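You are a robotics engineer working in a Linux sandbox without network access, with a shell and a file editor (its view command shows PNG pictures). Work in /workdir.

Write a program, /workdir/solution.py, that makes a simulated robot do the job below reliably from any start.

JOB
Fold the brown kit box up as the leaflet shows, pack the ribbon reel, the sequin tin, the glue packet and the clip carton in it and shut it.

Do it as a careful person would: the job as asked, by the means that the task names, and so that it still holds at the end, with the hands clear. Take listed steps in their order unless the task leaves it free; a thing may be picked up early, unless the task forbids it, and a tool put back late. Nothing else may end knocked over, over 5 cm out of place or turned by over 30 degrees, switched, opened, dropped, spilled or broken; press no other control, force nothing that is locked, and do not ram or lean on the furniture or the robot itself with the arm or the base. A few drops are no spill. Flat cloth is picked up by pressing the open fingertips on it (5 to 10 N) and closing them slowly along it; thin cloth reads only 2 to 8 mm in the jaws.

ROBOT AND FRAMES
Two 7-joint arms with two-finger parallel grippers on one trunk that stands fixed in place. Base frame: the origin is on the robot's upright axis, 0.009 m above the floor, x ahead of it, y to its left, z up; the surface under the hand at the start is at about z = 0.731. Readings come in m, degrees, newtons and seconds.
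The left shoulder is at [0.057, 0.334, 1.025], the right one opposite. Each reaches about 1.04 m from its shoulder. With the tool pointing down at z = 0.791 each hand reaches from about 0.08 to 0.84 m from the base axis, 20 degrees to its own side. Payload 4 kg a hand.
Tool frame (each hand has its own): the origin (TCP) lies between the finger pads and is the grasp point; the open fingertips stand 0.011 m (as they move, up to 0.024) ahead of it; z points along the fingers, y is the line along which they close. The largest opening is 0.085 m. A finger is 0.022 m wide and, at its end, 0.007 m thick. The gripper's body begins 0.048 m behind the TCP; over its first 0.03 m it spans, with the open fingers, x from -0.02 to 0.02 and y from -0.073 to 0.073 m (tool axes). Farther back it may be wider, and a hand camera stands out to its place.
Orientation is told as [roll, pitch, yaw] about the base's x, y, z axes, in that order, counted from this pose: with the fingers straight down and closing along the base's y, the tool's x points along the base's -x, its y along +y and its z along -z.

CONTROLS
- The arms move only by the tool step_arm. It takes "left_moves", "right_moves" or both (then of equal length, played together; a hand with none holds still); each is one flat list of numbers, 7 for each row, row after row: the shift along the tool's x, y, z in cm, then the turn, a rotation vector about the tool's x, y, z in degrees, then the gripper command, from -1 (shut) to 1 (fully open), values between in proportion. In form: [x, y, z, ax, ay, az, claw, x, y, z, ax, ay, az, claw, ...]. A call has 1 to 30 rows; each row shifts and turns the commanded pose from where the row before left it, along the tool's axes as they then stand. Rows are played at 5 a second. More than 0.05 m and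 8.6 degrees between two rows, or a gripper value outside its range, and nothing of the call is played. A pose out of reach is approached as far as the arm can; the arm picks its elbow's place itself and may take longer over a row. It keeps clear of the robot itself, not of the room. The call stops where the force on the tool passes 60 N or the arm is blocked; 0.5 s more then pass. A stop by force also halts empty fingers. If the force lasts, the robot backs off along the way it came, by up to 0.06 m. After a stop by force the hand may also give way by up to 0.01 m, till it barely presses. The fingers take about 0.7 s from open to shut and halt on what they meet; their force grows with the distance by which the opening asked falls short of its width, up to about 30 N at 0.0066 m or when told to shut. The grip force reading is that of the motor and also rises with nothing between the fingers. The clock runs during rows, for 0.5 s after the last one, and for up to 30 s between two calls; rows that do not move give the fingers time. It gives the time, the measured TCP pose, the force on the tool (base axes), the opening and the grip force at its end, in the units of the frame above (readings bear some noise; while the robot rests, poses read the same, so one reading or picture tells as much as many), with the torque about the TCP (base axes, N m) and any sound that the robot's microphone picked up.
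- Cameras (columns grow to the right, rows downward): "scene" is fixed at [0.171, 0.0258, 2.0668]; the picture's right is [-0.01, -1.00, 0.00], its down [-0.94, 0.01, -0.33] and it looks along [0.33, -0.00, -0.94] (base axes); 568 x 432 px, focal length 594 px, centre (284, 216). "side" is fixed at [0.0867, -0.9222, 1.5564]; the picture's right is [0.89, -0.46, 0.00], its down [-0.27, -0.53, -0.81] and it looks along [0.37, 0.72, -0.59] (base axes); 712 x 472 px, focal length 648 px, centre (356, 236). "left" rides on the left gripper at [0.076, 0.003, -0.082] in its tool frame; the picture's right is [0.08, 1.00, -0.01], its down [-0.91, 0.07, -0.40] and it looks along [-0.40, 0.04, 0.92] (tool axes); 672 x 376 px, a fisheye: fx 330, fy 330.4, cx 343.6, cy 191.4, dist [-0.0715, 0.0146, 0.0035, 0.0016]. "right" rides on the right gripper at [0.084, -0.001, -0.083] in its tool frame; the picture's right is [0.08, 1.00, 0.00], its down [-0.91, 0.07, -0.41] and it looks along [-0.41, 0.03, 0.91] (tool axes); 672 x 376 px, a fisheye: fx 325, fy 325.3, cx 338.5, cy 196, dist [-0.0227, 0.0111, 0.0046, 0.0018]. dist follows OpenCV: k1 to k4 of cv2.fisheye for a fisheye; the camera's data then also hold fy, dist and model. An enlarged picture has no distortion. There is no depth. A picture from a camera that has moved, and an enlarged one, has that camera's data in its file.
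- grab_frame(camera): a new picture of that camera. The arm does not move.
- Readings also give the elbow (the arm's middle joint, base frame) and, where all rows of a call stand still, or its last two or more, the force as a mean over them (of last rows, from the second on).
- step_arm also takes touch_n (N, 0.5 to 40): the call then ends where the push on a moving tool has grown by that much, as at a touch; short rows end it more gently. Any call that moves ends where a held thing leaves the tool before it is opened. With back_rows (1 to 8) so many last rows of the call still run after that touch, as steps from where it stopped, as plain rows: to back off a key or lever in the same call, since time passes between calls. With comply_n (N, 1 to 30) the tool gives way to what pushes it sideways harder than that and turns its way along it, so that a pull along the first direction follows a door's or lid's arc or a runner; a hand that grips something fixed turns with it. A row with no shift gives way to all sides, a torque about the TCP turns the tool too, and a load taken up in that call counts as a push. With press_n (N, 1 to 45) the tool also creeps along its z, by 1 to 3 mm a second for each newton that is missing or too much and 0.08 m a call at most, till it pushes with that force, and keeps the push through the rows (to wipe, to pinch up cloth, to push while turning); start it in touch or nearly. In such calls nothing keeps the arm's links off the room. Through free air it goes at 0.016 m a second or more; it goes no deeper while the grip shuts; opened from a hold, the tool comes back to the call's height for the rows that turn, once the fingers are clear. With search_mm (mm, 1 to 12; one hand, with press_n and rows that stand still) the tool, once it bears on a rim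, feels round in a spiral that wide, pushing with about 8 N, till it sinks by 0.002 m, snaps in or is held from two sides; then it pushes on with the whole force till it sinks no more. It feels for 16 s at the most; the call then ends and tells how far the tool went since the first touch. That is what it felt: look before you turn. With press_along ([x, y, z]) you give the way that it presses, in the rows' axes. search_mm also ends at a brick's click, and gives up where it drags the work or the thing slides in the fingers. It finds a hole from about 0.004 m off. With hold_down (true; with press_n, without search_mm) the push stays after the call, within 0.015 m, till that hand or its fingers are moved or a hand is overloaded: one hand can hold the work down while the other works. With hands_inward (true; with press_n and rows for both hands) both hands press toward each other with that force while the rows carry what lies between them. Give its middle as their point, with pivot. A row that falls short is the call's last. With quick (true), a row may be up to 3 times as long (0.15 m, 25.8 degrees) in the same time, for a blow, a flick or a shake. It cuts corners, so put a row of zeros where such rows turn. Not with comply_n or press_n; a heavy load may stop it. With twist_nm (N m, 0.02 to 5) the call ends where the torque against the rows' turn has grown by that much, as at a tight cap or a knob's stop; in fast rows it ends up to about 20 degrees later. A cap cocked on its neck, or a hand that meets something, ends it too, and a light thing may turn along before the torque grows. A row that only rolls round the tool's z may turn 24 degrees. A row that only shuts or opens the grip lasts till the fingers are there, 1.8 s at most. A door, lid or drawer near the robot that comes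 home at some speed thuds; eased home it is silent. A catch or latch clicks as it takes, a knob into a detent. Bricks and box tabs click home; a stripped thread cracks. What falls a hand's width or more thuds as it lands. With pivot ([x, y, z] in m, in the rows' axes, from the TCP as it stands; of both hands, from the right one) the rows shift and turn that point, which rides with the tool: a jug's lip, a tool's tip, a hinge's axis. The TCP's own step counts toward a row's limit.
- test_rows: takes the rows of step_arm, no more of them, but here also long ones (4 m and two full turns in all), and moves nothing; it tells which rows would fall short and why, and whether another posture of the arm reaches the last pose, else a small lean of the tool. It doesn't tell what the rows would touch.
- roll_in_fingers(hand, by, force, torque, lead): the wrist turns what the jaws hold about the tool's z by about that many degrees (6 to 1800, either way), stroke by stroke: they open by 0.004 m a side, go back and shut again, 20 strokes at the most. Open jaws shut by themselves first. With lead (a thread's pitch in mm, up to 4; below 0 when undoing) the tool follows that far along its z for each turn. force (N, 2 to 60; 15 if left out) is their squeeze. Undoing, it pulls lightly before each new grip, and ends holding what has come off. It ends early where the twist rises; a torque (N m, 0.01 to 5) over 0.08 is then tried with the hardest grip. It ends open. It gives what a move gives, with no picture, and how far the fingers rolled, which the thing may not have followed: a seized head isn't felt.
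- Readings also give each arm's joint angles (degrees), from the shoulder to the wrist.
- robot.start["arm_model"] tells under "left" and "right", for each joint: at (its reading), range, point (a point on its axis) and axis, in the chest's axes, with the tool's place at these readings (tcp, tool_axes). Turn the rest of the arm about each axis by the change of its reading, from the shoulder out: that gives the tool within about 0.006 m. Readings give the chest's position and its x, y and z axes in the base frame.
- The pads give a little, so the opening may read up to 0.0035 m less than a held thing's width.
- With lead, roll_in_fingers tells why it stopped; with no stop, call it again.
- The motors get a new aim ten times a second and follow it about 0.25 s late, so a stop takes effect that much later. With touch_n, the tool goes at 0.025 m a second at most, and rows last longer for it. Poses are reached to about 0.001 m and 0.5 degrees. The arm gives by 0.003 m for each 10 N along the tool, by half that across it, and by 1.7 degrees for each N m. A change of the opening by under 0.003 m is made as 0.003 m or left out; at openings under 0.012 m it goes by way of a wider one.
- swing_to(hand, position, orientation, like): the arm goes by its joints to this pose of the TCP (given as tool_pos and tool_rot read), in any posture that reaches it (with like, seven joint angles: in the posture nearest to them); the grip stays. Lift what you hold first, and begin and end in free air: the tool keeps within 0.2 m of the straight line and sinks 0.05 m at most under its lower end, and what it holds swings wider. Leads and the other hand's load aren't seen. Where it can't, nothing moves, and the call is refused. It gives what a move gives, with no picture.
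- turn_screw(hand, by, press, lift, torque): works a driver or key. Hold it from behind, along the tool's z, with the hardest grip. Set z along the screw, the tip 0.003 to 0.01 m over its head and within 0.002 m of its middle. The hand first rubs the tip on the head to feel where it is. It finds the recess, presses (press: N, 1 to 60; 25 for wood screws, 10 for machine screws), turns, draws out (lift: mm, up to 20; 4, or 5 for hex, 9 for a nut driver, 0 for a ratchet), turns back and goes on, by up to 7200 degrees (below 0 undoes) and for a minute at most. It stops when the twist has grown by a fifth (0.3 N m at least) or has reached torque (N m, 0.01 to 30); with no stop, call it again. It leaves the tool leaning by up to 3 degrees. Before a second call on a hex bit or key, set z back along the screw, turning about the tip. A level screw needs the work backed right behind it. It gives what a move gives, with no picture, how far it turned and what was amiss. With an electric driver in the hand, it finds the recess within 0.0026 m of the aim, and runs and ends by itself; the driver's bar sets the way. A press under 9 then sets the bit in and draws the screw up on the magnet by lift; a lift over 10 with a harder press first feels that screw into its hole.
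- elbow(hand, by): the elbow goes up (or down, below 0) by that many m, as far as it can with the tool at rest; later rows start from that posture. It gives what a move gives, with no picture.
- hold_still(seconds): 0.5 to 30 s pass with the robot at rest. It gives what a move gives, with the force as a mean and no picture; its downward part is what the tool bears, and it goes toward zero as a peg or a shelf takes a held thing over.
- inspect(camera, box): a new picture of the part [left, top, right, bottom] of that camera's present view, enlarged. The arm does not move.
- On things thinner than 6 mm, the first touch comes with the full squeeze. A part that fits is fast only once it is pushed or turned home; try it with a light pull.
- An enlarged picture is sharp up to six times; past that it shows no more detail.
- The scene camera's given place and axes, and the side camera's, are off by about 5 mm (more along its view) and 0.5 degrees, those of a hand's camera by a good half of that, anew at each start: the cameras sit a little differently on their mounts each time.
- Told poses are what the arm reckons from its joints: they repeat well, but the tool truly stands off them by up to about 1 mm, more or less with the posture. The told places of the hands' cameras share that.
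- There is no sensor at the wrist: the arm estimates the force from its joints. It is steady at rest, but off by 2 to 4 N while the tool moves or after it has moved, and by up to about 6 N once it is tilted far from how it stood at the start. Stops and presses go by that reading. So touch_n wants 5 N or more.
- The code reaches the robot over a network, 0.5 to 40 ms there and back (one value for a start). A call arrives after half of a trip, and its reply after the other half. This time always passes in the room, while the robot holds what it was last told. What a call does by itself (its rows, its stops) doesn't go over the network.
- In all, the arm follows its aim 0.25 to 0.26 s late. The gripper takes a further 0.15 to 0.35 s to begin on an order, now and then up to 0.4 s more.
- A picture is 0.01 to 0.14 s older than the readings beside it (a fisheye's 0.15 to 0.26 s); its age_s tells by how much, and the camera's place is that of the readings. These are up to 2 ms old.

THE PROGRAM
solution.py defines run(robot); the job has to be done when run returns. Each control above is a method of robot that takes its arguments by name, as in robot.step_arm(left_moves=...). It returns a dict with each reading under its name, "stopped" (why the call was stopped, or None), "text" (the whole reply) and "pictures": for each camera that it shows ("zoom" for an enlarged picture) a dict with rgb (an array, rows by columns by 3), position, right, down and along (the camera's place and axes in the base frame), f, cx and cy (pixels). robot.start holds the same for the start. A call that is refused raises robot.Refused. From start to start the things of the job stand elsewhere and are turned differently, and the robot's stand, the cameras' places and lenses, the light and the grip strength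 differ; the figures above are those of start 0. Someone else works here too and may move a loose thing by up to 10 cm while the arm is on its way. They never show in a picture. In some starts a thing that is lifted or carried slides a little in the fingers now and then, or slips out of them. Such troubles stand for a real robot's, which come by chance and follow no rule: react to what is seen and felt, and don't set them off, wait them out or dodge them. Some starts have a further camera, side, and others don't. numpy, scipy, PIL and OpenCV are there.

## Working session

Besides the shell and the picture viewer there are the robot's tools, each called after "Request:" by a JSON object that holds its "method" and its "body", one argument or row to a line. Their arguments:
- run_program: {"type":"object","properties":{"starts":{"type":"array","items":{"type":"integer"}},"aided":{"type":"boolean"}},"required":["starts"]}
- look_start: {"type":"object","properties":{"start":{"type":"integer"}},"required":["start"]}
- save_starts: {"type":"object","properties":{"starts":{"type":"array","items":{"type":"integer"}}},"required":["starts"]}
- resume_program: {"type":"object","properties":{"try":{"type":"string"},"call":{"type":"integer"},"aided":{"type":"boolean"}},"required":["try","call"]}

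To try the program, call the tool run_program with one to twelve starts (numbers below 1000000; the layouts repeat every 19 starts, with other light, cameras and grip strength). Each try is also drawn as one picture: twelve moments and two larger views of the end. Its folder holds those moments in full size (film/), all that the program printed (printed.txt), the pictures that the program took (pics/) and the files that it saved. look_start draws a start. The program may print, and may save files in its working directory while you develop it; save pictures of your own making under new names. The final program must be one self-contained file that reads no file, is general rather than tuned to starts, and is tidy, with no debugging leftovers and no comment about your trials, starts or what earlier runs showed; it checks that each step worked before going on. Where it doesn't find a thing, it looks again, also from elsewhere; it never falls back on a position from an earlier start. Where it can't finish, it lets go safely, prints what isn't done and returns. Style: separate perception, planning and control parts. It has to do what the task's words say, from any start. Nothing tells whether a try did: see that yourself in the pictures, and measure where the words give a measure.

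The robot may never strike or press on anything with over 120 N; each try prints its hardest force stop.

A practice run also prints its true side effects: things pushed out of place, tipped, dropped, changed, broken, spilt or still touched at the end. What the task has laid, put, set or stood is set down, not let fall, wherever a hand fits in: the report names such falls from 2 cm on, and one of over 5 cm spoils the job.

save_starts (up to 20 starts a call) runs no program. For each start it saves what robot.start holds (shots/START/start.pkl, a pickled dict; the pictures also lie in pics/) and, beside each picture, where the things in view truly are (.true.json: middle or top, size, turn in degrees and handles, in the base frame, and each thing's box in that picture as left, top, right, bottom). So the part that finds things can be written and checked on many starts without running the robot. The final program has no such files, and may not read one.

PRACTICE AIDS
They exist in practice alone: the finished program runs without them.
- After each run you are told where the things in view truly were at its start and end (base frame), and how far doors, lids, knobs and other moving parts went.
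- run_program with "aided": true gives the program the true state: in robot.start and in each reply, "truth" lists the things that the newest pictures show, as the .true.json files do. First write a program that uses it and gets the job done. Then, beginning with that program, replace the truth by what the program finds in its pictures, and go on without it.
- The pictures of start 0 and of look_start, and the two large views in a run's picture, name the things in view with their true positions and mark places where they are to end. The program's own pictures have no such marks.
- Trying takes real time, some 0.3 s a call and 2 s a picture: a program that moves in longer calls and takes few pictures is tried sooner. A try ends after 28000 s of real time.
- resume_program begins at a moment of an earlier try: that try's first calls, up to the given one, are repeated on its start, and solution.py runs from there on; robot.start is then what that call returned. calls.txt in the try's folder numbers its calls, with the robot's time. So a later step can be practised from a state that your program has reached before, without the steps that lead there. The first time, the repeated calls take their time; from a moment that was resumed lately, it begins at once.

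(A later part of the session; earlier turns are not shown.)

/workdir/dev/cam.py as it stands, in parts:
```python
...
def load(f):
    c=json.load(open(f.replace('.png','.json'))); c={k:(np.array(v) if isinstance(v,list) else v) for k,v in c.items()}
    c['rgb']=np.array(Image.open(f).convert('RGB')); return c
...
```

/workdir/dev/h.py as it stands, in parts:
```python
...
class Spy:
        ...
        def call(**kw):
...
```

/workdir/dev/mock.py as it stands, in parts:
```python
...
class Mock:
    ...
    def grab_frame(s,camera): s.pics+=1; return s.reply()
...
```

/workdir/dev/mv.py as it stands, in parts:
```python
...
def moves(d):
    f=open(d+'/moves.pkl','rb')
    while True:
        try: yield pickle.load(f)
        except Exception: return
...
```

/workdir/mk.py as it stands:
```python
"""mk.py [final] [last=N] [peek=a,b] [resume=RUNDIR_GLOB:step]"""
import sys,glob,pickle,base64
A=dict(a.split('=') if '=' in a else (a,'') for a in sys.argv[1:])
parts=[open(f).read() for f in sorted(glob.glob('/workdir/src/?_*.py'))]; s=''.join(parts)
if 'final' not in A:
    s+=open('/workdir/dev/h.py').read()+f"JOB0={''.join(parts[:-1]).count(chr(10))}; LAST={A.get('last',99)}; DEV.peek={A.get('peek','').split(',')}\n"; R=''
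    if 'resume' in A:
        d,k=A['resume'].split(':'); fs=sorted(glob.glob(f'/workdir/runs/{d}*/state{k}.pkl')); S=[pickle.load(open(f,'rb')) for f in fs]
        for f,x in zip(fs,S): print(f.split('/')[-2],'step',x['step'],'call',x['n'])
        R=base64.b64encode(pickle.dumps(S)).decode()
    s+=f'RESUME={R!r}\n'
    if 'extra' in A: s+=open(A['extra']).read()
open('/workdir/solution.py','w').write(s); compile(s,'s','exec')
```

View /workdir/runs/059_start191/film.png

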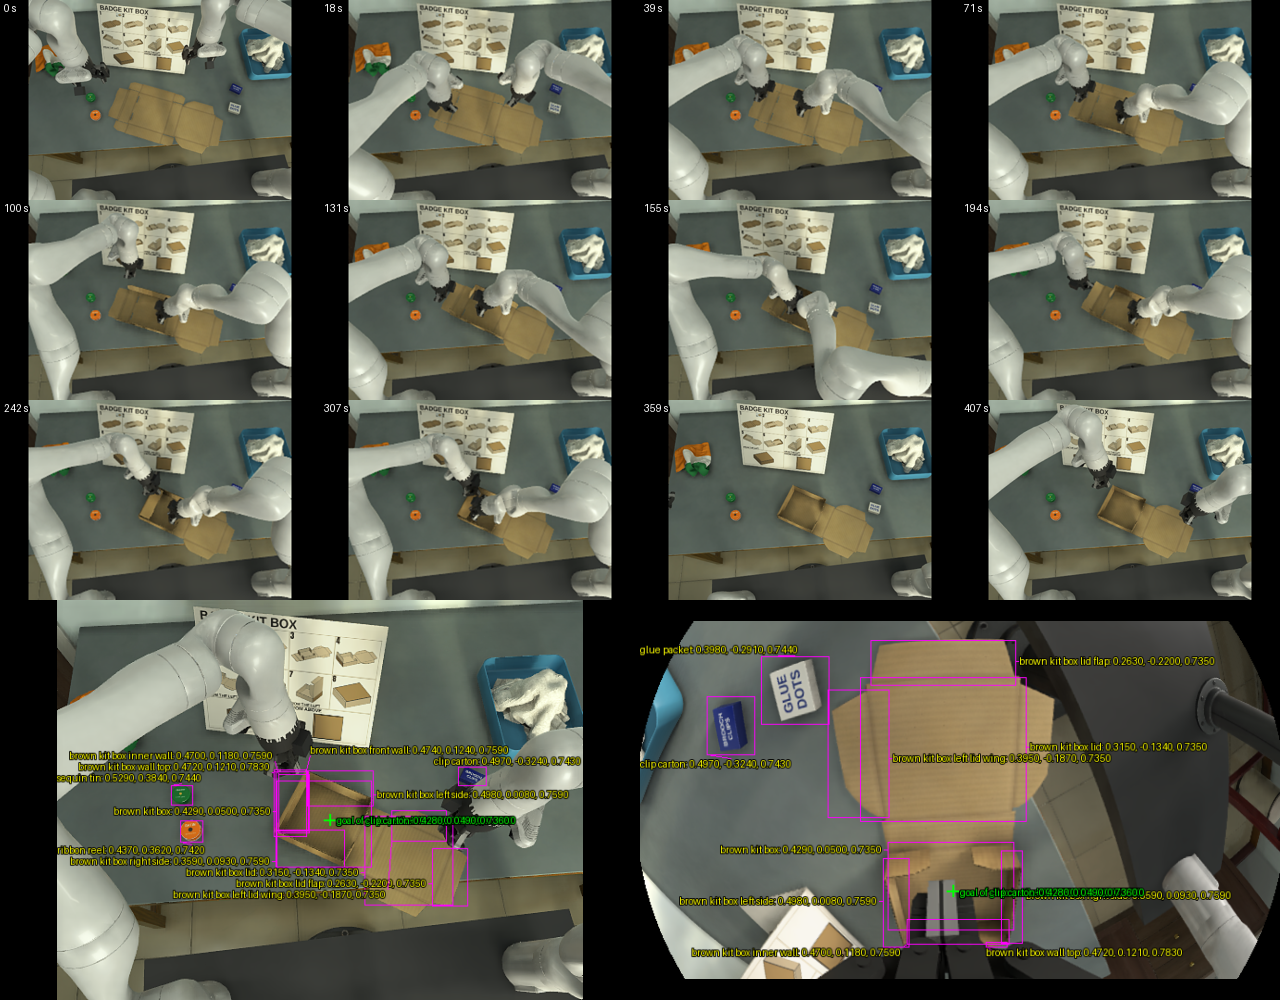

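```bash
cd /workdir && python3 mk.py last=4 && cat dev/mv.py dev/t3.py
```

```text
import pickle,numpy as np
np.set_printoptions(precision=1,suppress=True,linewidth=200)
def moves(d):
    f=open(d+'/moves.pkl','rb')
    while True:
        try: yield pickle.load(f)
        except Exception: return
exec(''.join(open('/workdir/src/'+f).read() for f in('a_base.py','b_box.py')))
def swivel(r,h):
    line=wrist(hand_state(r,h))-SHOULDER[h]; line/=np.linalg.norm(line); e=1000*np.array(r[h+'_elbow'])-SHOULDER[h]
    out=SIDE[h]*np.cross(UP,line); out/=np.linalg.norm(out); up=UP-line*line[2]; up/=np.linalg.norm(up)
    return np.degrees(np.arctan2(e@out,e@up))
import pickle,time
exec(''.join(open('src/'+f).read() for f in('a_base.py','b_box.py','c_sight.py','d_plan.py')))
from PIL import Image
L=pickle.load(open('dev/lay.pkl','rb')); ims=[]
def margins(room,F,B,T):
    o=[]
    for b,p in zip(B,(room.near,room.far)):
        q=(plane(F.world(np.c_[p,np.zeros(len(p))]))-plane(b.point))/plane(b.inward); o.append(np.maximum(q.real,abs(q.imag)-b.half_length-50).min())
    P=np.array(room.patches); g=[]
    for t in T:
        d=np.abs(F.local(t.middle)[:2]-P[:,:2])-P[:,2:]; g.append((np.linalg.norm(np.maximum(d,0),axis=1)+np.minimum(d.max(1),0)).min()-34)
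    r=np.concatenate([np.linalg.norm(F.world([wrist(x) for x in w])-SHOULDER[h],axis=1) for h,w in room.poses.items()])
    return np.round([*o,min(g),r.min(),r.max()]).astype(int)
for n,(t,B,I) in list(L.items())[8:]:
    F=Frame(*t); B=[Border(*b) for b in B]; T=[Thing(np.array(i['centre'])*1000,i['yaw'],*(np.array(i['size'][:2])*1000)) for i in I.values()]
    t0=time.time(); A=work_place(TRAY_ROOM,F,B,T); C=work_place(LID_ROOM,A,B,T); f=lambda F: np.round([*F.origin[:2],F.yaw]).astype(int)
    print(n,f(F),dragging(F,A,B[0])['right'].tip[:2],f(A),margins(TRAY_ROOM,A,B,T),f(C),margins(LID_ROOM,C,B,T),'%.1f'%(time.time()-t0))
```

Request:
{"method": "run_program", "body": {
  "starts": [191,197],
  "aided": true
}}

```text
start 191: the program ran to its end; ended at 360 s after 199 calls; force stops 0; side effects: kit box lid is still touched; picture: runs/060_start191/film.png
truly, at the start (base frame, m): brown kit box middle [0.425, 0.105, 0.735], turned 156.0 degrees; ribbon reel middle [0.437, 0.362, 0.742], turned -88.0 degrees; brown kit box inside top [0.424, 0.103, 0.736], turned 156.0 degrees; sequin tin middle [0.529, 0.384, 0.744], turned -91.0 degrees; glue packet middle [0.398, -0.291, 0.744], turned -116.0 degrees; clip carton middle [0.497, -0.324, 0.743], turned -125.0 degrees; brown kit box left back ear middle [0.477, -0.038, 0.735], turned to 0.0 degrees (shut 90.0, open 0.0); brown kit box left lid wing middle [0.425, -0.134, 0.735], turned to 0.0 degrees (shut 90.0, open 0.0); brown kit box left side middle [0.522, 0.063, 0.735], turned to -0.0 degrees (shut 90.0, open 0.0); brown kit box back wall middle [0.381, 0.003, 0.735], turned to -0.0 degrees (shut 90.0, open 0.0); brown kit box lid middle [0.338, -0.093, 0.735], turned to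 -0.0 degrees (shut 90.0, open 0.0); brown kit box inner wall middle [0.491, 0.256, 0.735], turned to 0.0 degrees (shut 90.0, open 0.0); brown kit box wall top middle [0.48, 0.232, 0.735], turned to -0.0 degrees (shut 90.0, open 0.0); brown kit box right front ear middle [0.373, 0.25, 0.735], turned to -0.0 degrees (shut 90.0, open 0.0); brown kit box front wall middle [0.469, 0.206, 0.735], turned to -0.0 degrees (shut 90.0, open 0.0); box leaflet middle [0.752, 0.096, 0.866], turned -104.0 degrees
truly, at the end (base frame, m): brown kit box middle [0.472, 0.129, 0.735], turned 167.0 degrees; ribbon reel middle [0.437, 0.362, 0.742], turned -88.0 degrees; brown kit box inside top [0.472, 0.127, 0.736], turned 167.0 degrees; sequin tin middle [0.529, 0.384, 0.744], turned -91.0 degrees; glue packet middle [0.398, -0.291, 0.744], turned -116.0 degrees; clip carton middle [0.497, -0.324, 0.743], turned -125.0 degrees; brown kit box lid middle [0.422, -0.082, 0.735], turned to 0.0 degrees (shut 90.0, open 0.0); brown kit box left lid wing middle [0.494, -0.102, 0.753], turned to 97.9 degrees (shut 90.0, open 0.0); brown kit box right lid wing middle [0.349, -0.067, 0.753], turned to 98.3 degrees (shut 90.0, open 0.0); brown kit box back wall middle [0.446, 0.021, 0.735], turned to -0.0 degrees (shut 90.0, open 0.0); brown kit box lid flap middle [0.401, -0.17, 0.752], turned to 61.8 degrees (shut 90.0, open 0.0); brown kit box left back ear middle [0.506, 0.033, 0.759], turned to 84.5 degrees (shut 90.0, open 0.0); brown kit box right back ear middle [0.399, 0.059, 0.759], turned to 85.6 degrees (shut 90.0, open 0.0); brown kit box left side middle [0.552, 0.11, 0.759], turned to 89.5 degrees (shut 90.0, open 0.0); brown kit box right side middle [0.393, 0.148, 0.759],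 turned to 89.5 degrees (shut 90.0, open 0.0); brown kit box inner wall middle [0.491, 0.206, 0.759], turned to 88.2 degrees (shut 90.0, open 0.0)
truly, parts that move: brown kit box left back ear turns from 90 (shut) to 0 (open) degrees: 0 at the start, -10.1 to 151.1 on the way, 84.5 at the end; brown kit box left lid wing turns from 90 (shut) to 0 (open) degrees: 0 at the start, 0 to 165 on the way, 97.9 at the end; brown kit box left side turns from 90 (shut) to 0 (open) degrees: -0 at the start, -0 to 139.4 on the way, 89.5 at the end; brown kit box back wall turns from 90 (shut) to 0 (open) degrees: -0 at the start, -0.9 to -0 on the way, -0 at the end; brown kit box lid turns from 90 (shut) to 0 (open) degrees: -0 at the start, -0 to 0.1 on the way, 0 at the end; brown kit box inner wall turns from 90 (shut) to 0 (open) degrees: 0 at the start, 0 to 119.9 on the way, 88.2 at the end; brown kit box wall top turns from 90 (shut) to 0 (open) degrees: -0 at the start, -0 to 91.5 on the way, 91 at the end; brown kit box right front ear turns from 90 (shut) to 0 (open) degrees: -0 at the start, -12.3 to 153.5 on the way, 89.6 at the end
The box is folded, packed and shut.

start 197: the program ran to its end; ended at 355 s after 190 calls; force stops 0; side effects: kit box lid is still touched; picture: runs/060_start197/film.png
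truly, at the start (base frame, m): brown kit box middle [0.478, 0.134, 0.743], turned 170.0 degrees; ribbon reel middle [0.378, 0.349, 0.751], turned -88.0 degrees; brown kit box inside top [0.478, 0.132, 0.744], turned 170.0 degrees; sequin tin middle [0.514, 0.401, 0.751], turned -102.0 degrees; glue packet middle [0.433, -0.349, 0.752], turned -99.0 degrees; clip carton middle [0.496, -0.291, 0.75], turned -112.0 degrees; brown kit box left lid wing middle [0.534, -0.099, 0.743], turned to 0.0 degrees (shut 90.0, open 0.0); brown kit box lid flap middle [0.422, -0.179, 0.743], turned to 0.0 degrees (shut 90.0, open 0.0); brown kit box front wall middle [0.497, 0.243, 0.743], turned to -0.0 degrees (shut 90.0, open 0.0); brown kit box wall top middle [0.502, 0.27, 0.743], turned to -0.0 degrees (shut 90.0, open 0.0); brown kit box lid middle [0.44, -0.079, 0.743], turned to 0.0 degrees (shut 90.0, open 0.0); brown kit box inner wall middle [0.507, 0.296, 0.743], turned to 0.0 degrees (shut 90.0, open 0.0); brown kit box right front ear middle [0.394, 0.263, 0.743], turned to -0.0 degrees (shut 90.0, open 0.0); brown kit box left front ear middle [0.602, 0.226, 0.743], turned to -0.0 degrees (shut 90.0, open 0.0); brown kit box right side middle [0.374, 0.152, 0.743], turned to 0.0 degrees (shut 90.0, open 0.0); brown kit box left back ear middle [0.563, 0.007, 0.743], turned to 0.0 degrees (shut 90.0, open 0.0)
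truly, at the end (base frame, m): brown kit box middle [0.475, 0.135, 0.743], turned 171.0 degrees; ribbon reel middle [0.378, 0.349, 0.751], turned -88.0 degrees; brown kit box inside top [0.475, 0.133, 0.744], turned 171.0 degrees; sequin tin middle [0.514, 0.401, 0.751], turned -102.0 degrees; glue packet middle [0.433, -0.349, 0.752], turned -99.0 degrees; clip carton middle [0.496, -0.291, 0.75], turned -112.0 degrees; brown kit box lid middle [0.441, -0.079, 0.743], turned to 0.0 degrees (shut 90.0, open 0.0); brown kit box right lid wing middle [0.367, -0.07, 0.761], turned to 96.3 degrees (shut 90.0, open 0.0); brown kit box left lid wing middle [0.514, -0.094, 0.761], turned to 98.2 degrees (shut 90.0, open 0.0); brown kit box back wall middle [0.458, 0.025, 0.743], turned to -0.0 degrees (shut 90.0, open 0.0); brown kit box lid flap middle [0.427, -0.168, 0.76], turned to 62.3 degrees (shut 90.0, open 0.0); brown kit box right back ear middle [0.407, 0.058, 0.767], turned to 82.4 degrees (shut 90.0, open 0.0); brown kit box left back ear middle [0.516, 0.041, 0.767], turned to 84.4 degrees (shut 90.0, open 0.0); brown kit box right side middle [0.395, 0.148, 0.767], turned to 89.4 degrees (shut 90.0, open 0.0); brown kit box left side middle [0.556, 0.122, 0.767], turned to 89.4 degrees (shut 90.0, open 0.0); brown kit box inner wall middle [0.488, 0.213, 0.767], turned to 89.2 degrees (shut 90.0, open 0.0)
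truly, parts that move: brown kit box left lid wing turns from 90 (shut) to 0 (open) degrees: 0 at the start, 0 to 165.6 on the way, 98.2 at the end; brown kit box lid flap turns from 90 (shut) to 0 (open) degrees: 0 at the start, 0 to 108 on the way, 62.3 at the end; brown kit box front wall turns from 90 (shut) to 0 (open) degrees: -0 at the start, -0 to 91.9 on the way, 89.4 at the end; brown kit box wall top turns from 90 (shut) to 0 (open) degrees: -0 at the start, -0.4 to 90.8 on the way, 90 at the end; brown kit box lid turns from 90 (shut) to 0 (open) degrees: 0 at the start, 0 to 0.1 on the way, 0 at the end; brown kit box inner wall turns from 90 (shut) to 0 (open) degrees: 0 at the start, 0 to 117.5 on the way, 89.2 at the end; brown kit box right front ear turns from 90 (shut) to 0 (open) degrees: -0 at the start, -9.2 to 155.1 on the way, 89.6 at the end; brown kit box left front ear turns from 90 (shut) to 0 (open) degrees: -0 at the start, -8.2 to 154.6 on the way, 89.6 at the end
The box is folded, packed and shut.
```

```bash
cd /workdir && awk '/== 1/{f=1} f' runs/060_start191/log.txt | grep -vE "fit|press_past" | cut -c1-190 | head -120
```

```text
== 1 fold the sides call 21 t=32
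#22 slide_box:141 |l 0,31,120 |r 0,-210,120
#26 take:51 |l 0,111,130
#27 take:52 |r -1,-31,110
#31 hold:38 |r -0.3,-31.2,15.3
#32 hold:39 |r -0.7,-31.0,7.4 f=1,-0,-31
#33 lift:157 |l -141,19,80
#34 lift:158 |l -140.9,19.2,3.5
#35 lift:161 |l -134.7,20.0,0.4 f=17,-2,-9 |r -0.6,-31.1,7.3 f=-13,2,-30
#36 lift:161 |l -98.1,19.7,46.0 f=9,-1,-15 |r -0.6,-31.0,7.4 f=-5,-0,-28
#37 lift:161 |l -148.4,20.0,53.2 |r -0.6,-31.1,7.4 f=0,0,-30
#38 fold:182 |l -64.7,19.7,21.8 f=15,0,-4
#39 fold:183 |l -62.1,19.9,22.2 f=11,0,-3
#40 fold:184 |l -125.8,19.9,22.6
#41 check:165 |l -0,110,130
#43 look:77 left T: S-=83
#44 lift:157 |l 141,20,81
#45 lift:158 |l 141.2,20.5,4.8
#46 lift:161 |l 133.0,20.3,0.0 f=-15,-2,-8 |r -0.9,-31.1,7.4 f=13,-2,-29
#47 lift:161 |l 97.4,20.7,45.5 f=-9,-4,-15 |r -0.9,-31.3,7.4 f=6,-1,-29
#48 lift:161 |l 148.4,19.6,53.7 |r -0.8,-31.1,7.4 f=-1,-0,-29
#49 fold:182 |l 62.0,20.1,24.5 f=-11,-1,-2
#50 fold:183 |l 60.6,19.7,23.7 f=-9,-1,-2
#51 fold:184 |l 126.4,20.5,22.5
#52 check:165 |l -0,110,130
#54 look:77 left T: S+=83
== 2 fold the ears call 55 t=99
#56 fold_ear:194 |l 124,123,82
#57 fold_ear:195 |l 123.7,123.2,8.5
#58 fold_ear:198 |l 55.9,48.7,8.3
#60 fold_ear:200 |l 54.3,115.4,7.8
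#61 check:165 |l 1,109,130
#63 look:77 left T: S+=77 FE+=87
#64 fold_ear:194 |l -124,121,79
#65 fold_ear:195 |l -123.4,121.7,6.1
#66 fold_ear:198 |l -54.5,49.9,9.0
#68 fold_ear:200 |l -54.0,114.6,9.0
#69 check:165 |l -0,110,131
#71 look:77 left T: S-=79 FE-=86
#72 let_go:44 |r -2,-31,80
#73 take:51 |r -0,-169,130
#74 take:52 |l -0,10,111
#77 hold:38 |l 0.7,9.7,16.7
#78 hold:39 |l 0.9,10.3,6.7 f=-1,-1,-17
#79 fold_ear:194 |r 123,-122,81
#80 fold_ear:195 |r 123.4,-122.4,7.7
#81 fold_ear:198 |r 53.4,-51.2,7.6 f=5,6,-1
#83 fold_ear:200 |r 54.8,-114.0,6.7
#84 check:165 |r 1,-169,130
#86 look:77 right T: S+=78 BE+=85
#87 fold_ear:194 |r -123,-121,80
#88 fold_ear:195 |r -123.4,-121.4,7.5
#89 fold_ear:198 |r -52.7,-51.1,6.9 f=-4,7,1
#91 fold_ear:200 |r -53.8,-114.4,8.5
#92 check:165 |r -0,-170,130
#94 look:77 right T: S-=80 BE-=86
== 3 fold the front wall call 95 t=168
#96 let_go:44 |l -0,9,81
#97 take:51 |l -40,220,131
#98 take:52 |r -0,-33,110
#101 hold:38 |r -0.2,-31.9,14.5
#102 hold:39 |r -0.2,-32.4,7.6 f=0,-0,-30
#103 lift:157 |l -0,198,81
#104 lift:158 |l -0.4,198.4,5.1
#105 lift:161 |l 0.1,192.0,0.3 f=2,-14,-9
#106 lift:161 |l -0.0,166.2,41.3 f=3,-11,-12
#107 lift:161 |l 0.2,207.3,56.0 |r -0.1,-32.6,7.5 f=0,-0,-31
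#108 check:165 |l -40,220,130
#110 look:77 left T: C=24
#111 raise_front:226 |l 50,212,81
#112 raise_front:227 |l 50.6,206.7,6.0
#113 raise_front:231 |l 49,56,72
#114 raise_front:232 |l 50.2,43.3,60.0 f=2,0,-18
#115 raise_front:232 |l 50.3,44.0,57.6 f=5,4,-32
#120 let_go:44 |r -1,-32,81
#121 roll_home:246 |r -21.5,38.6,65.6
#122 roll_home:247 |r -23.3,50.4,32.0
#123 roll_home:248 |l 50.2,43.6,49.4 |r -23.3,50.7,33.6
#124 roll_home:249 |l 40,100,79
#125 hold:38 |l -22.1,87.9,61.5
#126 hold:39 |l -21.8,87.5,56.7 f=5,-0,-28
#127 roll_home:253 |l -22.1,80.8,53.4 f=1,-4,-20 |r -25.9,71.7,14.2 f=1,14,-1
#128 roll_home:255 |l -21.8,81.3,53.2 f=2,1,-32 |r -24.2,71.4,12.4
#129 roll_home:256 |r -1,-169,130
#130 fold_front:271 |l -21.9,80.4,50.4 f=2,-3,-32 SOUND click, click
#132 fold_front:276 |l 0,38,130
#134 look:77 left T: A=89 B=91 C=88 S+=90 S-=90 FE+=90 FE-=90
== 4 fold the wings and the flap call 136 t=248
#137 overview:67 |l -188,370,269 |r 222,-584,270
  #138 scene ribbon reel: 433.0,361.0,0.0,51.4,47.4 err -4.0,-1.0,0.0,5.4,1.4
  #138 scene sequin tin: 522.5,381.5,45.0,52.3,42.4 err -6.5,-2.5,0.0,7.3,-2.6
  #138 scene glue packet: 398.6,-288.8,63.4,56.0,51.5 err 0.6,2.2,-0.6,2.0,8.5
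  #138 scene clip carton: 495.6,-317.9,53.1,53.8,44.6 err -1.4,6.1,-1.9,0.8,9.6
#139 slide_box:141 |l 0,29,119 |r -1,-208,120
#143 slide_box:149 |r -1,-209,121
#144 hold:38 |l 0.2,29.1,12.3 |r -1.7,-209.9,13.8
#145 hold:39 |l -0.0,28.9,4.5 f=3,-1,-10 |r -0.6,-209.3,5.4 f=-1,-1,-13
#146 slide_box:151 |l 28.4,70.3,4.9 f=4,2,-12 |r 73.7,-165.9,5.5 f=6,5,-13
#147 let_go:44 |l -0,28,80 |r -1,-209,80
#148 slide_box:141 |l -1,29,119 |r -1,-209,121
#150 look:77 left T: box -1.9,-2.9,-3.5
#152 slide_box:149 |l -0,29,119 |r -0,-209,121
#153 hold:38 |l 0.2,28.8,12.4 |r -0.5,-209.7,13.6
#154 hold:39 |l 0.4,28.6,4.6 f=1,-0,-7 |r -0.8,-209.5,5.4 f=0,-1,-16
#155 slide_box:151 |l 1.9,31.8,5.0 f=1,3,-6 |r 11.8,-206.5,5.3 f=8,2,-14
#156 let_go:44 |l 0,29,79 |r -1,-209,81
#157 slide_box:141 |l -0,29,119 |r -1,-210,121
#159 look:77 left T: box 1.0,-0.3,-1.5
#161 take:51 |r -1,-284,131
#162 take:52 |l -0,-199,110
#165 hold:38 |l -0.3,-199.5,10.8
#166 hold:39 |l 1.0,-198.9,6.6 f=1,-2,-29
#167 lift:157 |r -128,-244,80
#168 lift:158 |r -128.8,-244.0,4.0
#169 lift:161 |l 0.8,-199.0,6.5 f=-10,-5,-31 |r -120.9,-244.7,0.8 f=20,-1,-10
#170 lift:161 |l 1.7,-199.1,6.5 f=-4,-3,-30 |r -91.0,-246.5,38.5 f=9,1,-14
#171 lift:161 |r -136.4,-244.8,46.2
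#172 fold:182 |r -54.3,-245.3,10.7 f=4,1,-3
#174 fold:184 |r -116.6,-244.8,16.4
#175 check:165 |r -1,-285,131
```

```bash
cd /workdir && cat > dev/peek.py <<'E'
def run(robot):
    print(robot.start['text'][:1300])
    for c in ('scene','side','left','right'):
        try: robot.grab_frame(camera=c)
        except robot.Refused: pass
E
cp dev/peek.py solution.py; python3 - <<'E'
exec(open('/workdir/dev/mv.py').read())
for n,aim,r in moves('/workdir/runs/060_start191'):
    if n in(57,58,64,65,66,68): print(n,r['time'],r['left_joint angles'],r['left_elbow'],r['right_joint angles'],r['right_elbow'])
import pickle; m=pickle.load(open('/workdir/shots/0/start.pkl','rb'))['arm_model']; print(m['left']['range'])
E
ls runs/059_start197/pics | grep png | head -24 | tr '\n' ' '; awk '/== 1/{f=1} /== 2/{f=0} f' runs/060_start197/log.txt | cut -c1-140 | head -32
```

```text
57 102.5 [-1.3, 56.0, -34.1, 82.6, 36.0, 52.2, -110.3] [0.4069, 0.345, 1.263] [52.2, 43.1, 11.9, 111.6, -70.8, 16.7, -90.7] [0.2411, -0.106, 1.331]
58 106.0 [28.8, 39.0, 4.5, 122.3, 50.8, -2.2, -143.8] [0.2949, 0.2071, 1.3511] [52.2, 43.1, 12.0, 111.6, -70.8, 16.7, -90.8] [0.2411, -0.106, 1.331]
64 115.9 [-17.5, 26.3, -39.0, 128.6, 30.4, 33.8, -111.5] [0.232, 0.392, 1.404] [52.2, 43.1, 12.0, 111.6, -70.8, 16.7, -90.8] [0.2411, -0.106, 1.331]
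65 117.2 [-4.2, 35.7, -22.2, 132.1, 43.2, 18.9, -123.0] [0.3021, 0.3539, 1.368] [52.2, 43.1, 11.9, 111.6, -70.8, 16.7, -90.7] [0.2411, -0.106, 1.331]
66 120.8 [4.7, 52.1, -32.9, 98.0, 27.1, 59.2, -116.9] [0.3889, 0.309, 1.2861] [52.2, 43.1, 11.9, 111.6, -70.8, 16.7, -90.8] [0.2411, -0.106, 1.331]
68 125.2 [-5.4, 42.1, -30.1, 116.4, 37.1, 34.1, -117.7] [0.3383, 0.3631, 1.3388] [52.2, 43.1, 12.0, 111.6, -70.8, 16.8, -90.8] [0.2411, -0.106, 1.331]
[[-175.0, 175.0], [-126.0, 126.0], [-175.0, 175.0], [2.0, 145.0], [-175.0, 175.0], [-117.0, 117.0], [-175.0, 175.0]]
000_left.png 000_right.png 000_scene.png 000_side.png 004_scene.png 008_left.png 009_right.png 013_left.png 014_right.png 017_left.png 018_right.png 028_left.png 029_right.png 035_left.png 051_left.png 065_left.png 079_left.png 085_left.png 086_right.png 091_left.png 107_left.png 120_left.png 133_left.png 142_left.png == 1 fold the sides call 21 t=30
#22 slide_box:141 |l 0,30,121 |r -0,-210,120
#24 look:77 left T: box -2.0,0.9,0.5
  #25 fit 0.98 480.1,132.0,-10.8 err 2.3,-1.4,-0.8
#26 take:51 |l 0,111,130
#27 take:52 |r -1,-32,109
  #30 fit 1.00 477.2,133.8,-10.6 err -0.7,0.4,-0.6
#31 hold:38 |r -0.6,-32.4,14.9
#32 hold:39 |r -0.6,-33.5,4.8 f=-1,1,-26
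#33 lift:157 |l -140,19,79
#34 lift:158 |l -139.7,19.3,3.8
#35 lift:161 |l -132.6,19.5,-0.6 f=15,0,-11 |r -0.4,-33.2,4.9 f=-13,2,-26
#36 lift:161 |l -97.9,20.2,44.8 f=6,-2,-15 |r -0.4,-33.1,4.9 f=-6,1,-26
#37 lift:161 |l -148.7,19.9,53.5 |r -0.3,-33.3,4.8 f=0,0,-26
#38 fold:182 |l -63.1,20.2,21.7 f=10,-1,-5
#39 fold:183 |l -61.5,20.2,21.4 f=8,-1,-4
#40 fold:184 |l -126.2,19.2,22.6
#41 check:165 |l -1,111,130
#43 look:77 left T: S-=82
  #43 fit 1.00 477.6,133.8,-10.9 err -0.9,0.2,-0.5 S-=84(+2)
  #43 fit 1.00 477.6,133.8,-10.9 err -0.8,0.2,-0.5 S-=84(+2)
  #43 fit 0.90 477.5,133.8,-10.9 err -0.9,0.2,-0.6 S-=-37(-119)
#44 lift:157 |l 141,20,80
#45 lift:158 |l 140.3,20.5,4.1
#46 lift:161 |l 135.1,20.2,-0.2 f=-21,-2,-8 |r 0.1,-33.4,4.8 f=12,-1,-26
#47 lift:161 |l 97.5,20.4,45.3 f=-11,-0,-16 |r 0.7,-34.1,4.9 f=6,2,-26
#48 lift:161 |l 149.2,19.9,54.0 |r 0.7,-34.1,4.9 f=0,2,-28
#49 fold:182 |l 62.7,20.3,24.0 f=-11,-1,-4
#50 fold:183 |l 60.9,20.1,23.1 f=-9,-1,-4
#51 fold:184 |l 126.8,20.1,23.6
#52 check:165 |l -0,109,131
#54 look:77 left T: S+=82 box -1.9,-0.8,1.9
```

Request:
{"method": "resume_program", "body": {
  "try": "059_start191",
  "call": 64
}}

```text
start 191: the program ran to its end; ended at 119 s after 4 calls; force stops 0; side effects: the hand isn't clear of kit box; picture: runs/061_start191/film.png
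truly, at the start (base frame, m): brown kit box middle [0.425, 0.105, 0.735], turned 156.0 degrees; ribbon reel middle [0.437, 0.362, 0.742], turned -88.0 degrees; brown kit box inside top [0.424, 0.103, 0.736], turned 156.0 degrees; sequin tin middle [0.529, 0.384, 0.744], turned -91.0 degrees; glue packet middle [0.398, -0.291, 0.744], turned -116.0 degrees; clip carton middle [0.497, -0.324, 0.743], turned -125.0 degrees; brown kit box left back ear middle [0.477, -0.038, 0.735], turned to 0.0 degrees (shut 90.0, open 0.0); brown kit box left lid wing middle [0.425, -0.134, 0.735], turned to 0.0 degrees (shut 90.0, open 0.0); brown kit box left side middle [0.522, 0.063, 0.735], turned to -0.0 degrees (shut 90.0, open 0.0); brown kit box back wall middle [0.381, 0.003, 0.735], turned to -0.0 degrees (shut 90.0, open 0.0); brown kit box lid middle [0.338, -0.093, 0.735], turned to -0.0 degrees (shut 90.0, open 0.0); brown kit box inner wall middle [0.491, 0.256, 0.735], turned to 0.0 degrees (shut 90.0, open 0.0); brown kit box wall top middle [0.48, 0.232, 0.735], turned to -0.0 degrees (shut 90.0, open 0.0); brown kit box right front ear middle [0.373, 0.25, 0.735], turned to -0.0 degrees (shut 90.0, open 0.0); brown kit box front wall middle [0.469, 0.206, 0.735], turned to -0.0 degrees (shut 90.0, open 0.0); box leaflet middle [0.752, 0.096, 0.866], turned -104.0 degrees
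truly, at the end (base frame, m): brown kit box middle [0.425, 0.046, 0.735], turned 148.0 degrees; ribbon reel middle [0.437, 0.362, 0.742], turned -88.0 degrees; brown kit box inside top [0.424, 0.045, 0.736], turned 148.0 degrees; sequin tin middle [0.529, 0.384, 0.744], turned -91.0 degrees; glue packet middle [0.398, -0.291, 0.744], turned -116.0 degrees; clip carton middle [0.497, -0.324, 0.743], turned -125.0 degrees; brown kit box right front ear middle [0.421, 0.18, 0.76], turned to 18.7 degrees (shut 90.0, open 0.0); brown kit box right side middle [0.354, 0.091, 0.759], turned to 83.7 degrees (shut 90.0, open 0.0); brown kit box wall top middle [0.499, 0.163, 0.735], turned to 0.4 degrees (shut 90.0, open 0.0); brown kit box inner wall middle [0.513, 0.186, 0.735], turned to 0.3 degrees (shut 90.0, open 0.0); brown kit box front wall middle [0.484, 0.14, 0.735], turned to 0.1 degrees (shut 90.0, open 0.0); brown kit box left side middle [0.498, 0.0, 0.759], turned to 77.9 degrees (shut 90.0, open 0.0); brown kit box back wall middle [0.365, -0.047, 0.735], turned to 0.0 degrees (shut 90.0, open 0.0); brown kit box left front ear middle [0.519, 0.087, 0.765], turned to 87.0 degrees (shut 90.0, open 0.0); brown kit box right back ear middle [0.294, -0.001, 0.759], turned to -1.4 degrees (shut 90.0, open 0.0); brown kit box left back ear middle [0.439, -0.093, 0.758], turned to -0.5 degrees (shut 90.0, open 0.0)
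truly, parts that move: brown kit box left back ear turns from 90 (shut) to 0 (open) degrees: 0 at the start, -9.7 to 0 on the way, -0.5 at the end; brown kit box left lid wing turns from 90 (shut) to 0 (open) degrees: 0 at the start, 0 to 0 on the way, 0 at the end; brown kit box left side turns from 90 (shut) to 0 (open) degrees: -0 at the start, -0 to 139.2 on the way, 77.9 at the end; brown kit box back wall turns from 90 (shut) to 0 (open) degrees: -0 at the start, -0 to -0 on the way, 0 at the end; brown kit box lid turns from 90 (shut) to 0 (open) degrees: -0 at the start, -0 to -0 on the way, -0 at the end; brown kit box inner wall turns from 90 (shut) to 0 (open) degrees: 0 at the start, 0 to 0.3 on the way, 0.3 at the end; brown kit box wall top turns from 90 (shut) to 0 (open) degrees: -0 at the start, -0 to 0.4 on the way, 0.4 at the end; brown kit box right front ear turns from 90 (shut) to 0 (open) degrees: -0 at the start, -12.6 to 18.7 on the way, 18.7 at the end
time: 118.9
left_tool_pos: [0.4366, 0.2167, 0.7718]
left_tool_rot: [-16.8, 4.2, -114.5]
left_wrist_force: [-0.3, 0.8, 0.4]
left_ft_torque: [-0.03, -0.06, 0.26]
left_width: 0.0
left_grip_force: 21.7
left_joint angles: [-1.3, 51.3, -35.7, 98.5, 35.4, 60.7, -117.6]
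left_elbow: [0.3861, 0.3439, 1.2909]
right_tool_pos: [0.4104, 0.0491, 0.7633]
right_tool_rot: [-1.1, -19.5, 66.3]
right_wrist_force: [1.1, -0.6, -0.4]
right_ft_torque: [0.01, 0.26, 0.0]
right_width: 0.0
right_grip_force: 22.7
right_joint angles: [53.1, 42.3, 14.1, 112.8, -67.3, 17.0, -94.2]
right_elbow: [0.2351, -0.1061, 1.335]
left joints allow a turn about the tool's z of: [320.0, -120.0]
right joints allow a turn about the tool's z of: [90.0, -360.0]
chest position: [0.0001, 0.0001, 1.0248]
chest axes: [[1.0, -0.0002, -0.0001], [0.0002, 1.0, 0.0], [0.0001, 0.0, 1.0]]
stops so far: 1
stopped in row 15 (left hand): the arm was blocked; the commanded pose is now the measured one
```

Request:
{"method": "resume_program", "body": {
  "try": "059_start191",
  "call": 63
}}

```text
start 191: the program ran to its end; ended at 115 s after 4 calls; force stops 0; side effects: kit box is still touched; picture: runs/062_start191/film.png
truly, at the start (base frame, m): brown kit box middle [0.425, 0.105, 0.735], turned 156.0 degrees; ribbon reel middle [0.437, 0.362, 0.742], turned -88.0 degrees; brown kit box inside top [0.424, 0.103, 0.736], turned 156.0 degrees; sequin tin middle [0.529, 0.384, 0.744], turned -91.0 degrees; glue packet middle [0.398, -0.291, 0.744], turned -116.0 degrees; clip carton middle [0.497, -0.324, 0.743], turned -125.0 degrees; brown kit box left back ear middle [0.477, -0.038, 0.735], turned to 0.0 degrees (shut 90.0, open 0.0); brown kit box left lid wing middle [0.425, -0.134, 0.735], turned to 0.0 degrees (shut 90.0, open 0.0); brown kit box left side middle [0.522, 0.063, 0.735], turned to -0.0 degrees (shut 90.0, open 0.0); brown kit box back wall middle [0.381, 0.003, 0.735], turned to -0.0 degrees (shut 90.0, open 0.0); brown kit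 box lid middle [0.338, -0.093, 0.735], turned to -0.0 degrees (shut 90.0, open 0.0); brown kit box inner wall middle [0.491, 0.256, 0.735], turned to 0.0 degrees (shut 90.0, open 0.0); brown kit box wall top middle [0.48, 0.232, 0.735], turned to -0.0 degrees (shut 90.0, open 0.0); brown kit box right front ear middle [0.373, 0.25, 0.735], turned to -0.0 degrees (shut 90.0, open 0.0); brown kit box front wall middle [0.469, 0.206, 0.735], turned to -0.0 degrees (shut 90.0, open 0.0); box leaflet middle [0.752, 0.096, 0.866], turned -104.0 degrees
truly, at the end (base frame, m): brown kit box middle [0.425, 0.105, 0.735], turned 156.0 degrees; ribbon reel middle [0.437, 0.362, 0.742], turned -88.0 degrees; brown kit box inside top [0.425, 0.103, 0.736], turned 156.0 degrees; sequin tin middle [0.529, 0.384, 0.744], turned -91.0 degrees; glue packet middle [0.398, -0.291, 0.744], turned -116.0 degrees; clip carton middle [0.497, -0.324, 0.743], turned -125.0 degrees; brown kit box right front ear middle [0.393, 0.242, 0.759], turned to -0.9 degrees (shut 90.0, open 0.0); brown kit box back wall middle [0.381, 0.003, 0.735], turned to 0.0 degrees (shut 90.0, open 0.0); brown kit box right side middle [0.348, 0.139, 0.759], turned to 83.4 degrees (shut 90.0, open 0.0); brown kit box left side middle [0.505, 0.07, 0.759], turned to 77.9 degrees (shut 90.0, open 0.0); brown kit box right back ear middle [0.304, 0.038, 0.759], turned to -0.8 degrees (shut 90.0, open 0.0); brown kit box left back ear middle [0.461, -0.031, 0.758], turned to -0.5 degrees (shut 90.0, open 0.0); brown kit box front wall middle [0.47, 0.206, 0.735], turned to -0.0 degrees (shut 90.0, open 0.0); brown kit box wall top middle [0.481, 0.231, 0.735], turned to 0.1 degrees (shut 90.0, open 0.0); brown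 kit box inner wall middle [0.491, 0.256, 0.735], turned to -0.0 degrees (shut 90.0, open 0.0); brown kit box left front ear middle [0.512, 0.159, 0.765], turned to 87.3 degrees (shut 90.0, open 0.0)
truly, parts that move: brown kit box left back ear turns from 90 (shut) to 0 (open) degrees: 0 at the start, -9.7 to 0 on the way, -0.5 at the end; brown kit box left lid wing turns from 90 (shut) to 0 (open) degrees: 0 at the start, 0 to 0 on the way, 0 at the end; brown kit box left side turns from 90 (shut) to 0 (open) degrees: -0 at the start, -0 to 139.2 on the way, 77.9 at the end; brown kit box back wall turns from 90 (shut) to 0 (open) degrees: -0 at the start, -0 to -0 on the way, 0 at the end; brown kit box lid turns from 90 (shut) to 0 (open) degrees: -0 at the start, -0 to -0 on the way, -0 at the end; brown kit box inner wall turns from 90 (shut) to 0 (open) degrees: 0 at the start, 0 to 0 on the way, -0 at the end; brown kit box wall top turns from 90 (shut) to 0 (open) degrees: -0 at the start, -0 to 0.1 on the way, 0.1 at the end; brown kit box right front ear turns from 90 (shut) to 0 (open) degrees: -0 at the start, -12.6 to -0 on the way, -0.9 at the end
time: 114.9
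left_tool_pos: [0.3602, 0.2634, 0.764]
left_tool_rot: [-0.2, -0.1, -113.2]
left_wrist_force: [0.7, 0.9, -0.5]
left_ft_torque: [-0.12, 0.12, 0.14]
left_width: 0.0
left_grip_force: 21.7
left_joint angles: [-7.5, 36.6, -26.6, 131.5, 46.5, 21.5, -125.7]
left_elbow: [0.3051, 0.3679, 1.3639]
right_tool_pos: [0.408, 0.0662, 0.7624]
right_tool_rot: [-0.5, -21.4, 67.0]
right_wrist_force: [0.1, -0.4, 30.8]
right_ft_torque: [-0.05, 0.06, 0.05]
right_width: 0.0
right_grip_force: 19.4
right_joint angles: [51.0, 42.8, 10.1, 112.1, -70.6, 15.2, -90.5]
right_elbow: [0.2451, -0.1101, 1.333]
left joints allow a turn about the tool's z of: [330.0, -170.0]
right joints allow a turn about the tool's z of: [90.0, -360.0]
chest position: [-0.0004, 0.0001, 1.0248]
chest axes: [[1.0, 0.0, 0.0004], [0.0, 1.0, 0.0001], [-0.0004, -0.0001, 1.0]]
```

```bash
cd /workdir && ls runs/061_start191/pics runs/062_start191/pics | grep png | tr '\n' ' '; python3 - <<'E'
import cv2,numpy as np,glob
g=lambda d,c: cv2.imread(sorted(glob.glob(f'runs/{d}_start191/pics/*_{c}.png'))[-1])
cv2.imwrite('pics/a.png',np.vstack([np.hstack([g(d,c) for c in('left','right')]) for d in('062','061')]))
E
```

```text
083_scene.png 084_side.png 085_left.png 086_right.png 082_scene.png 083_side.png 084_left.png 085_right.png 
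```

View /workdir/pics/a.png

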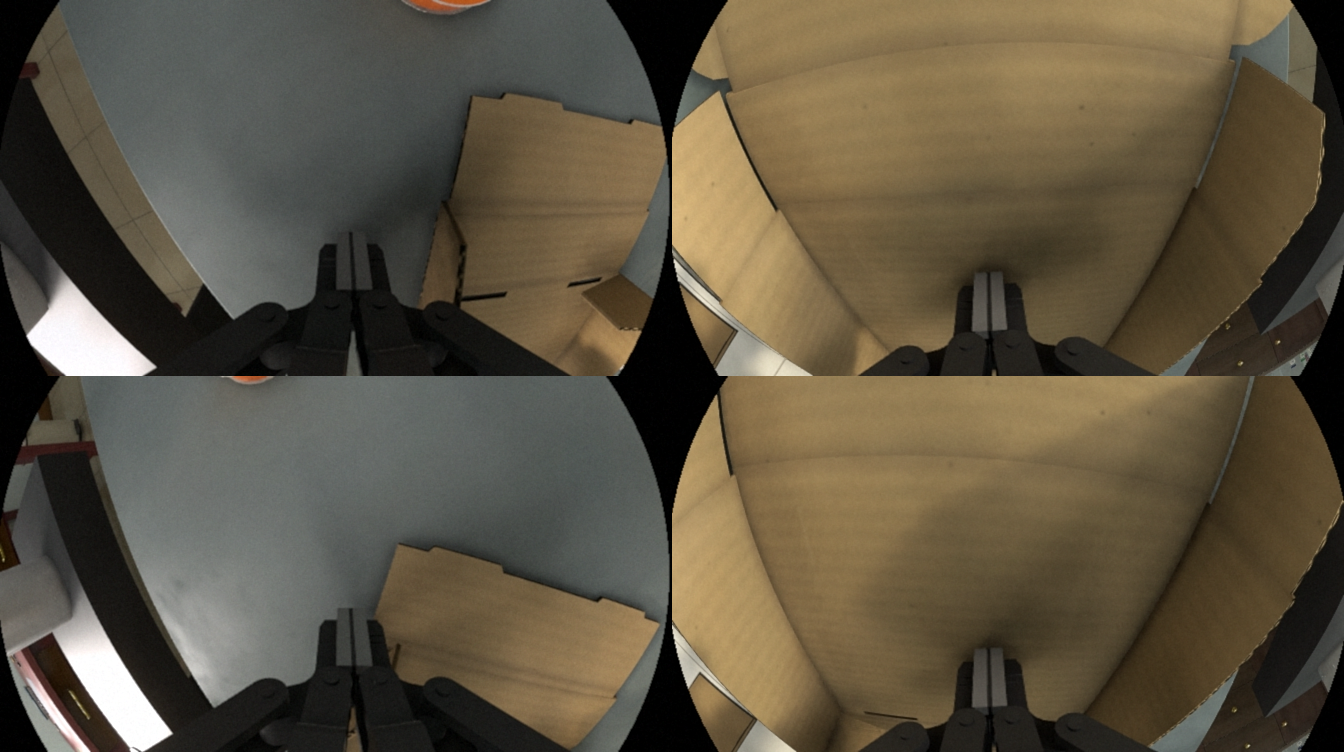

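```bash
cd /workdir
python3 - <<'E'
import cv2,numpy as np,glob
a=[cv2.imread(f'runs/059_start197/pics/{n}_left.png')[:, 136:672] for n in('035','051','079','107')]
cv2.imwrite('pics/a.png',np.vstack([np.hstack(a[:2]),np.hstack(a[2:])]))
E
cat > solution.py <<'E'
def run(robot):
    print(robot.start['text'][:1400])
    for c in ('scene','side'): robot.grab_frame(camera=c)
E
```

```text
(no output)
```

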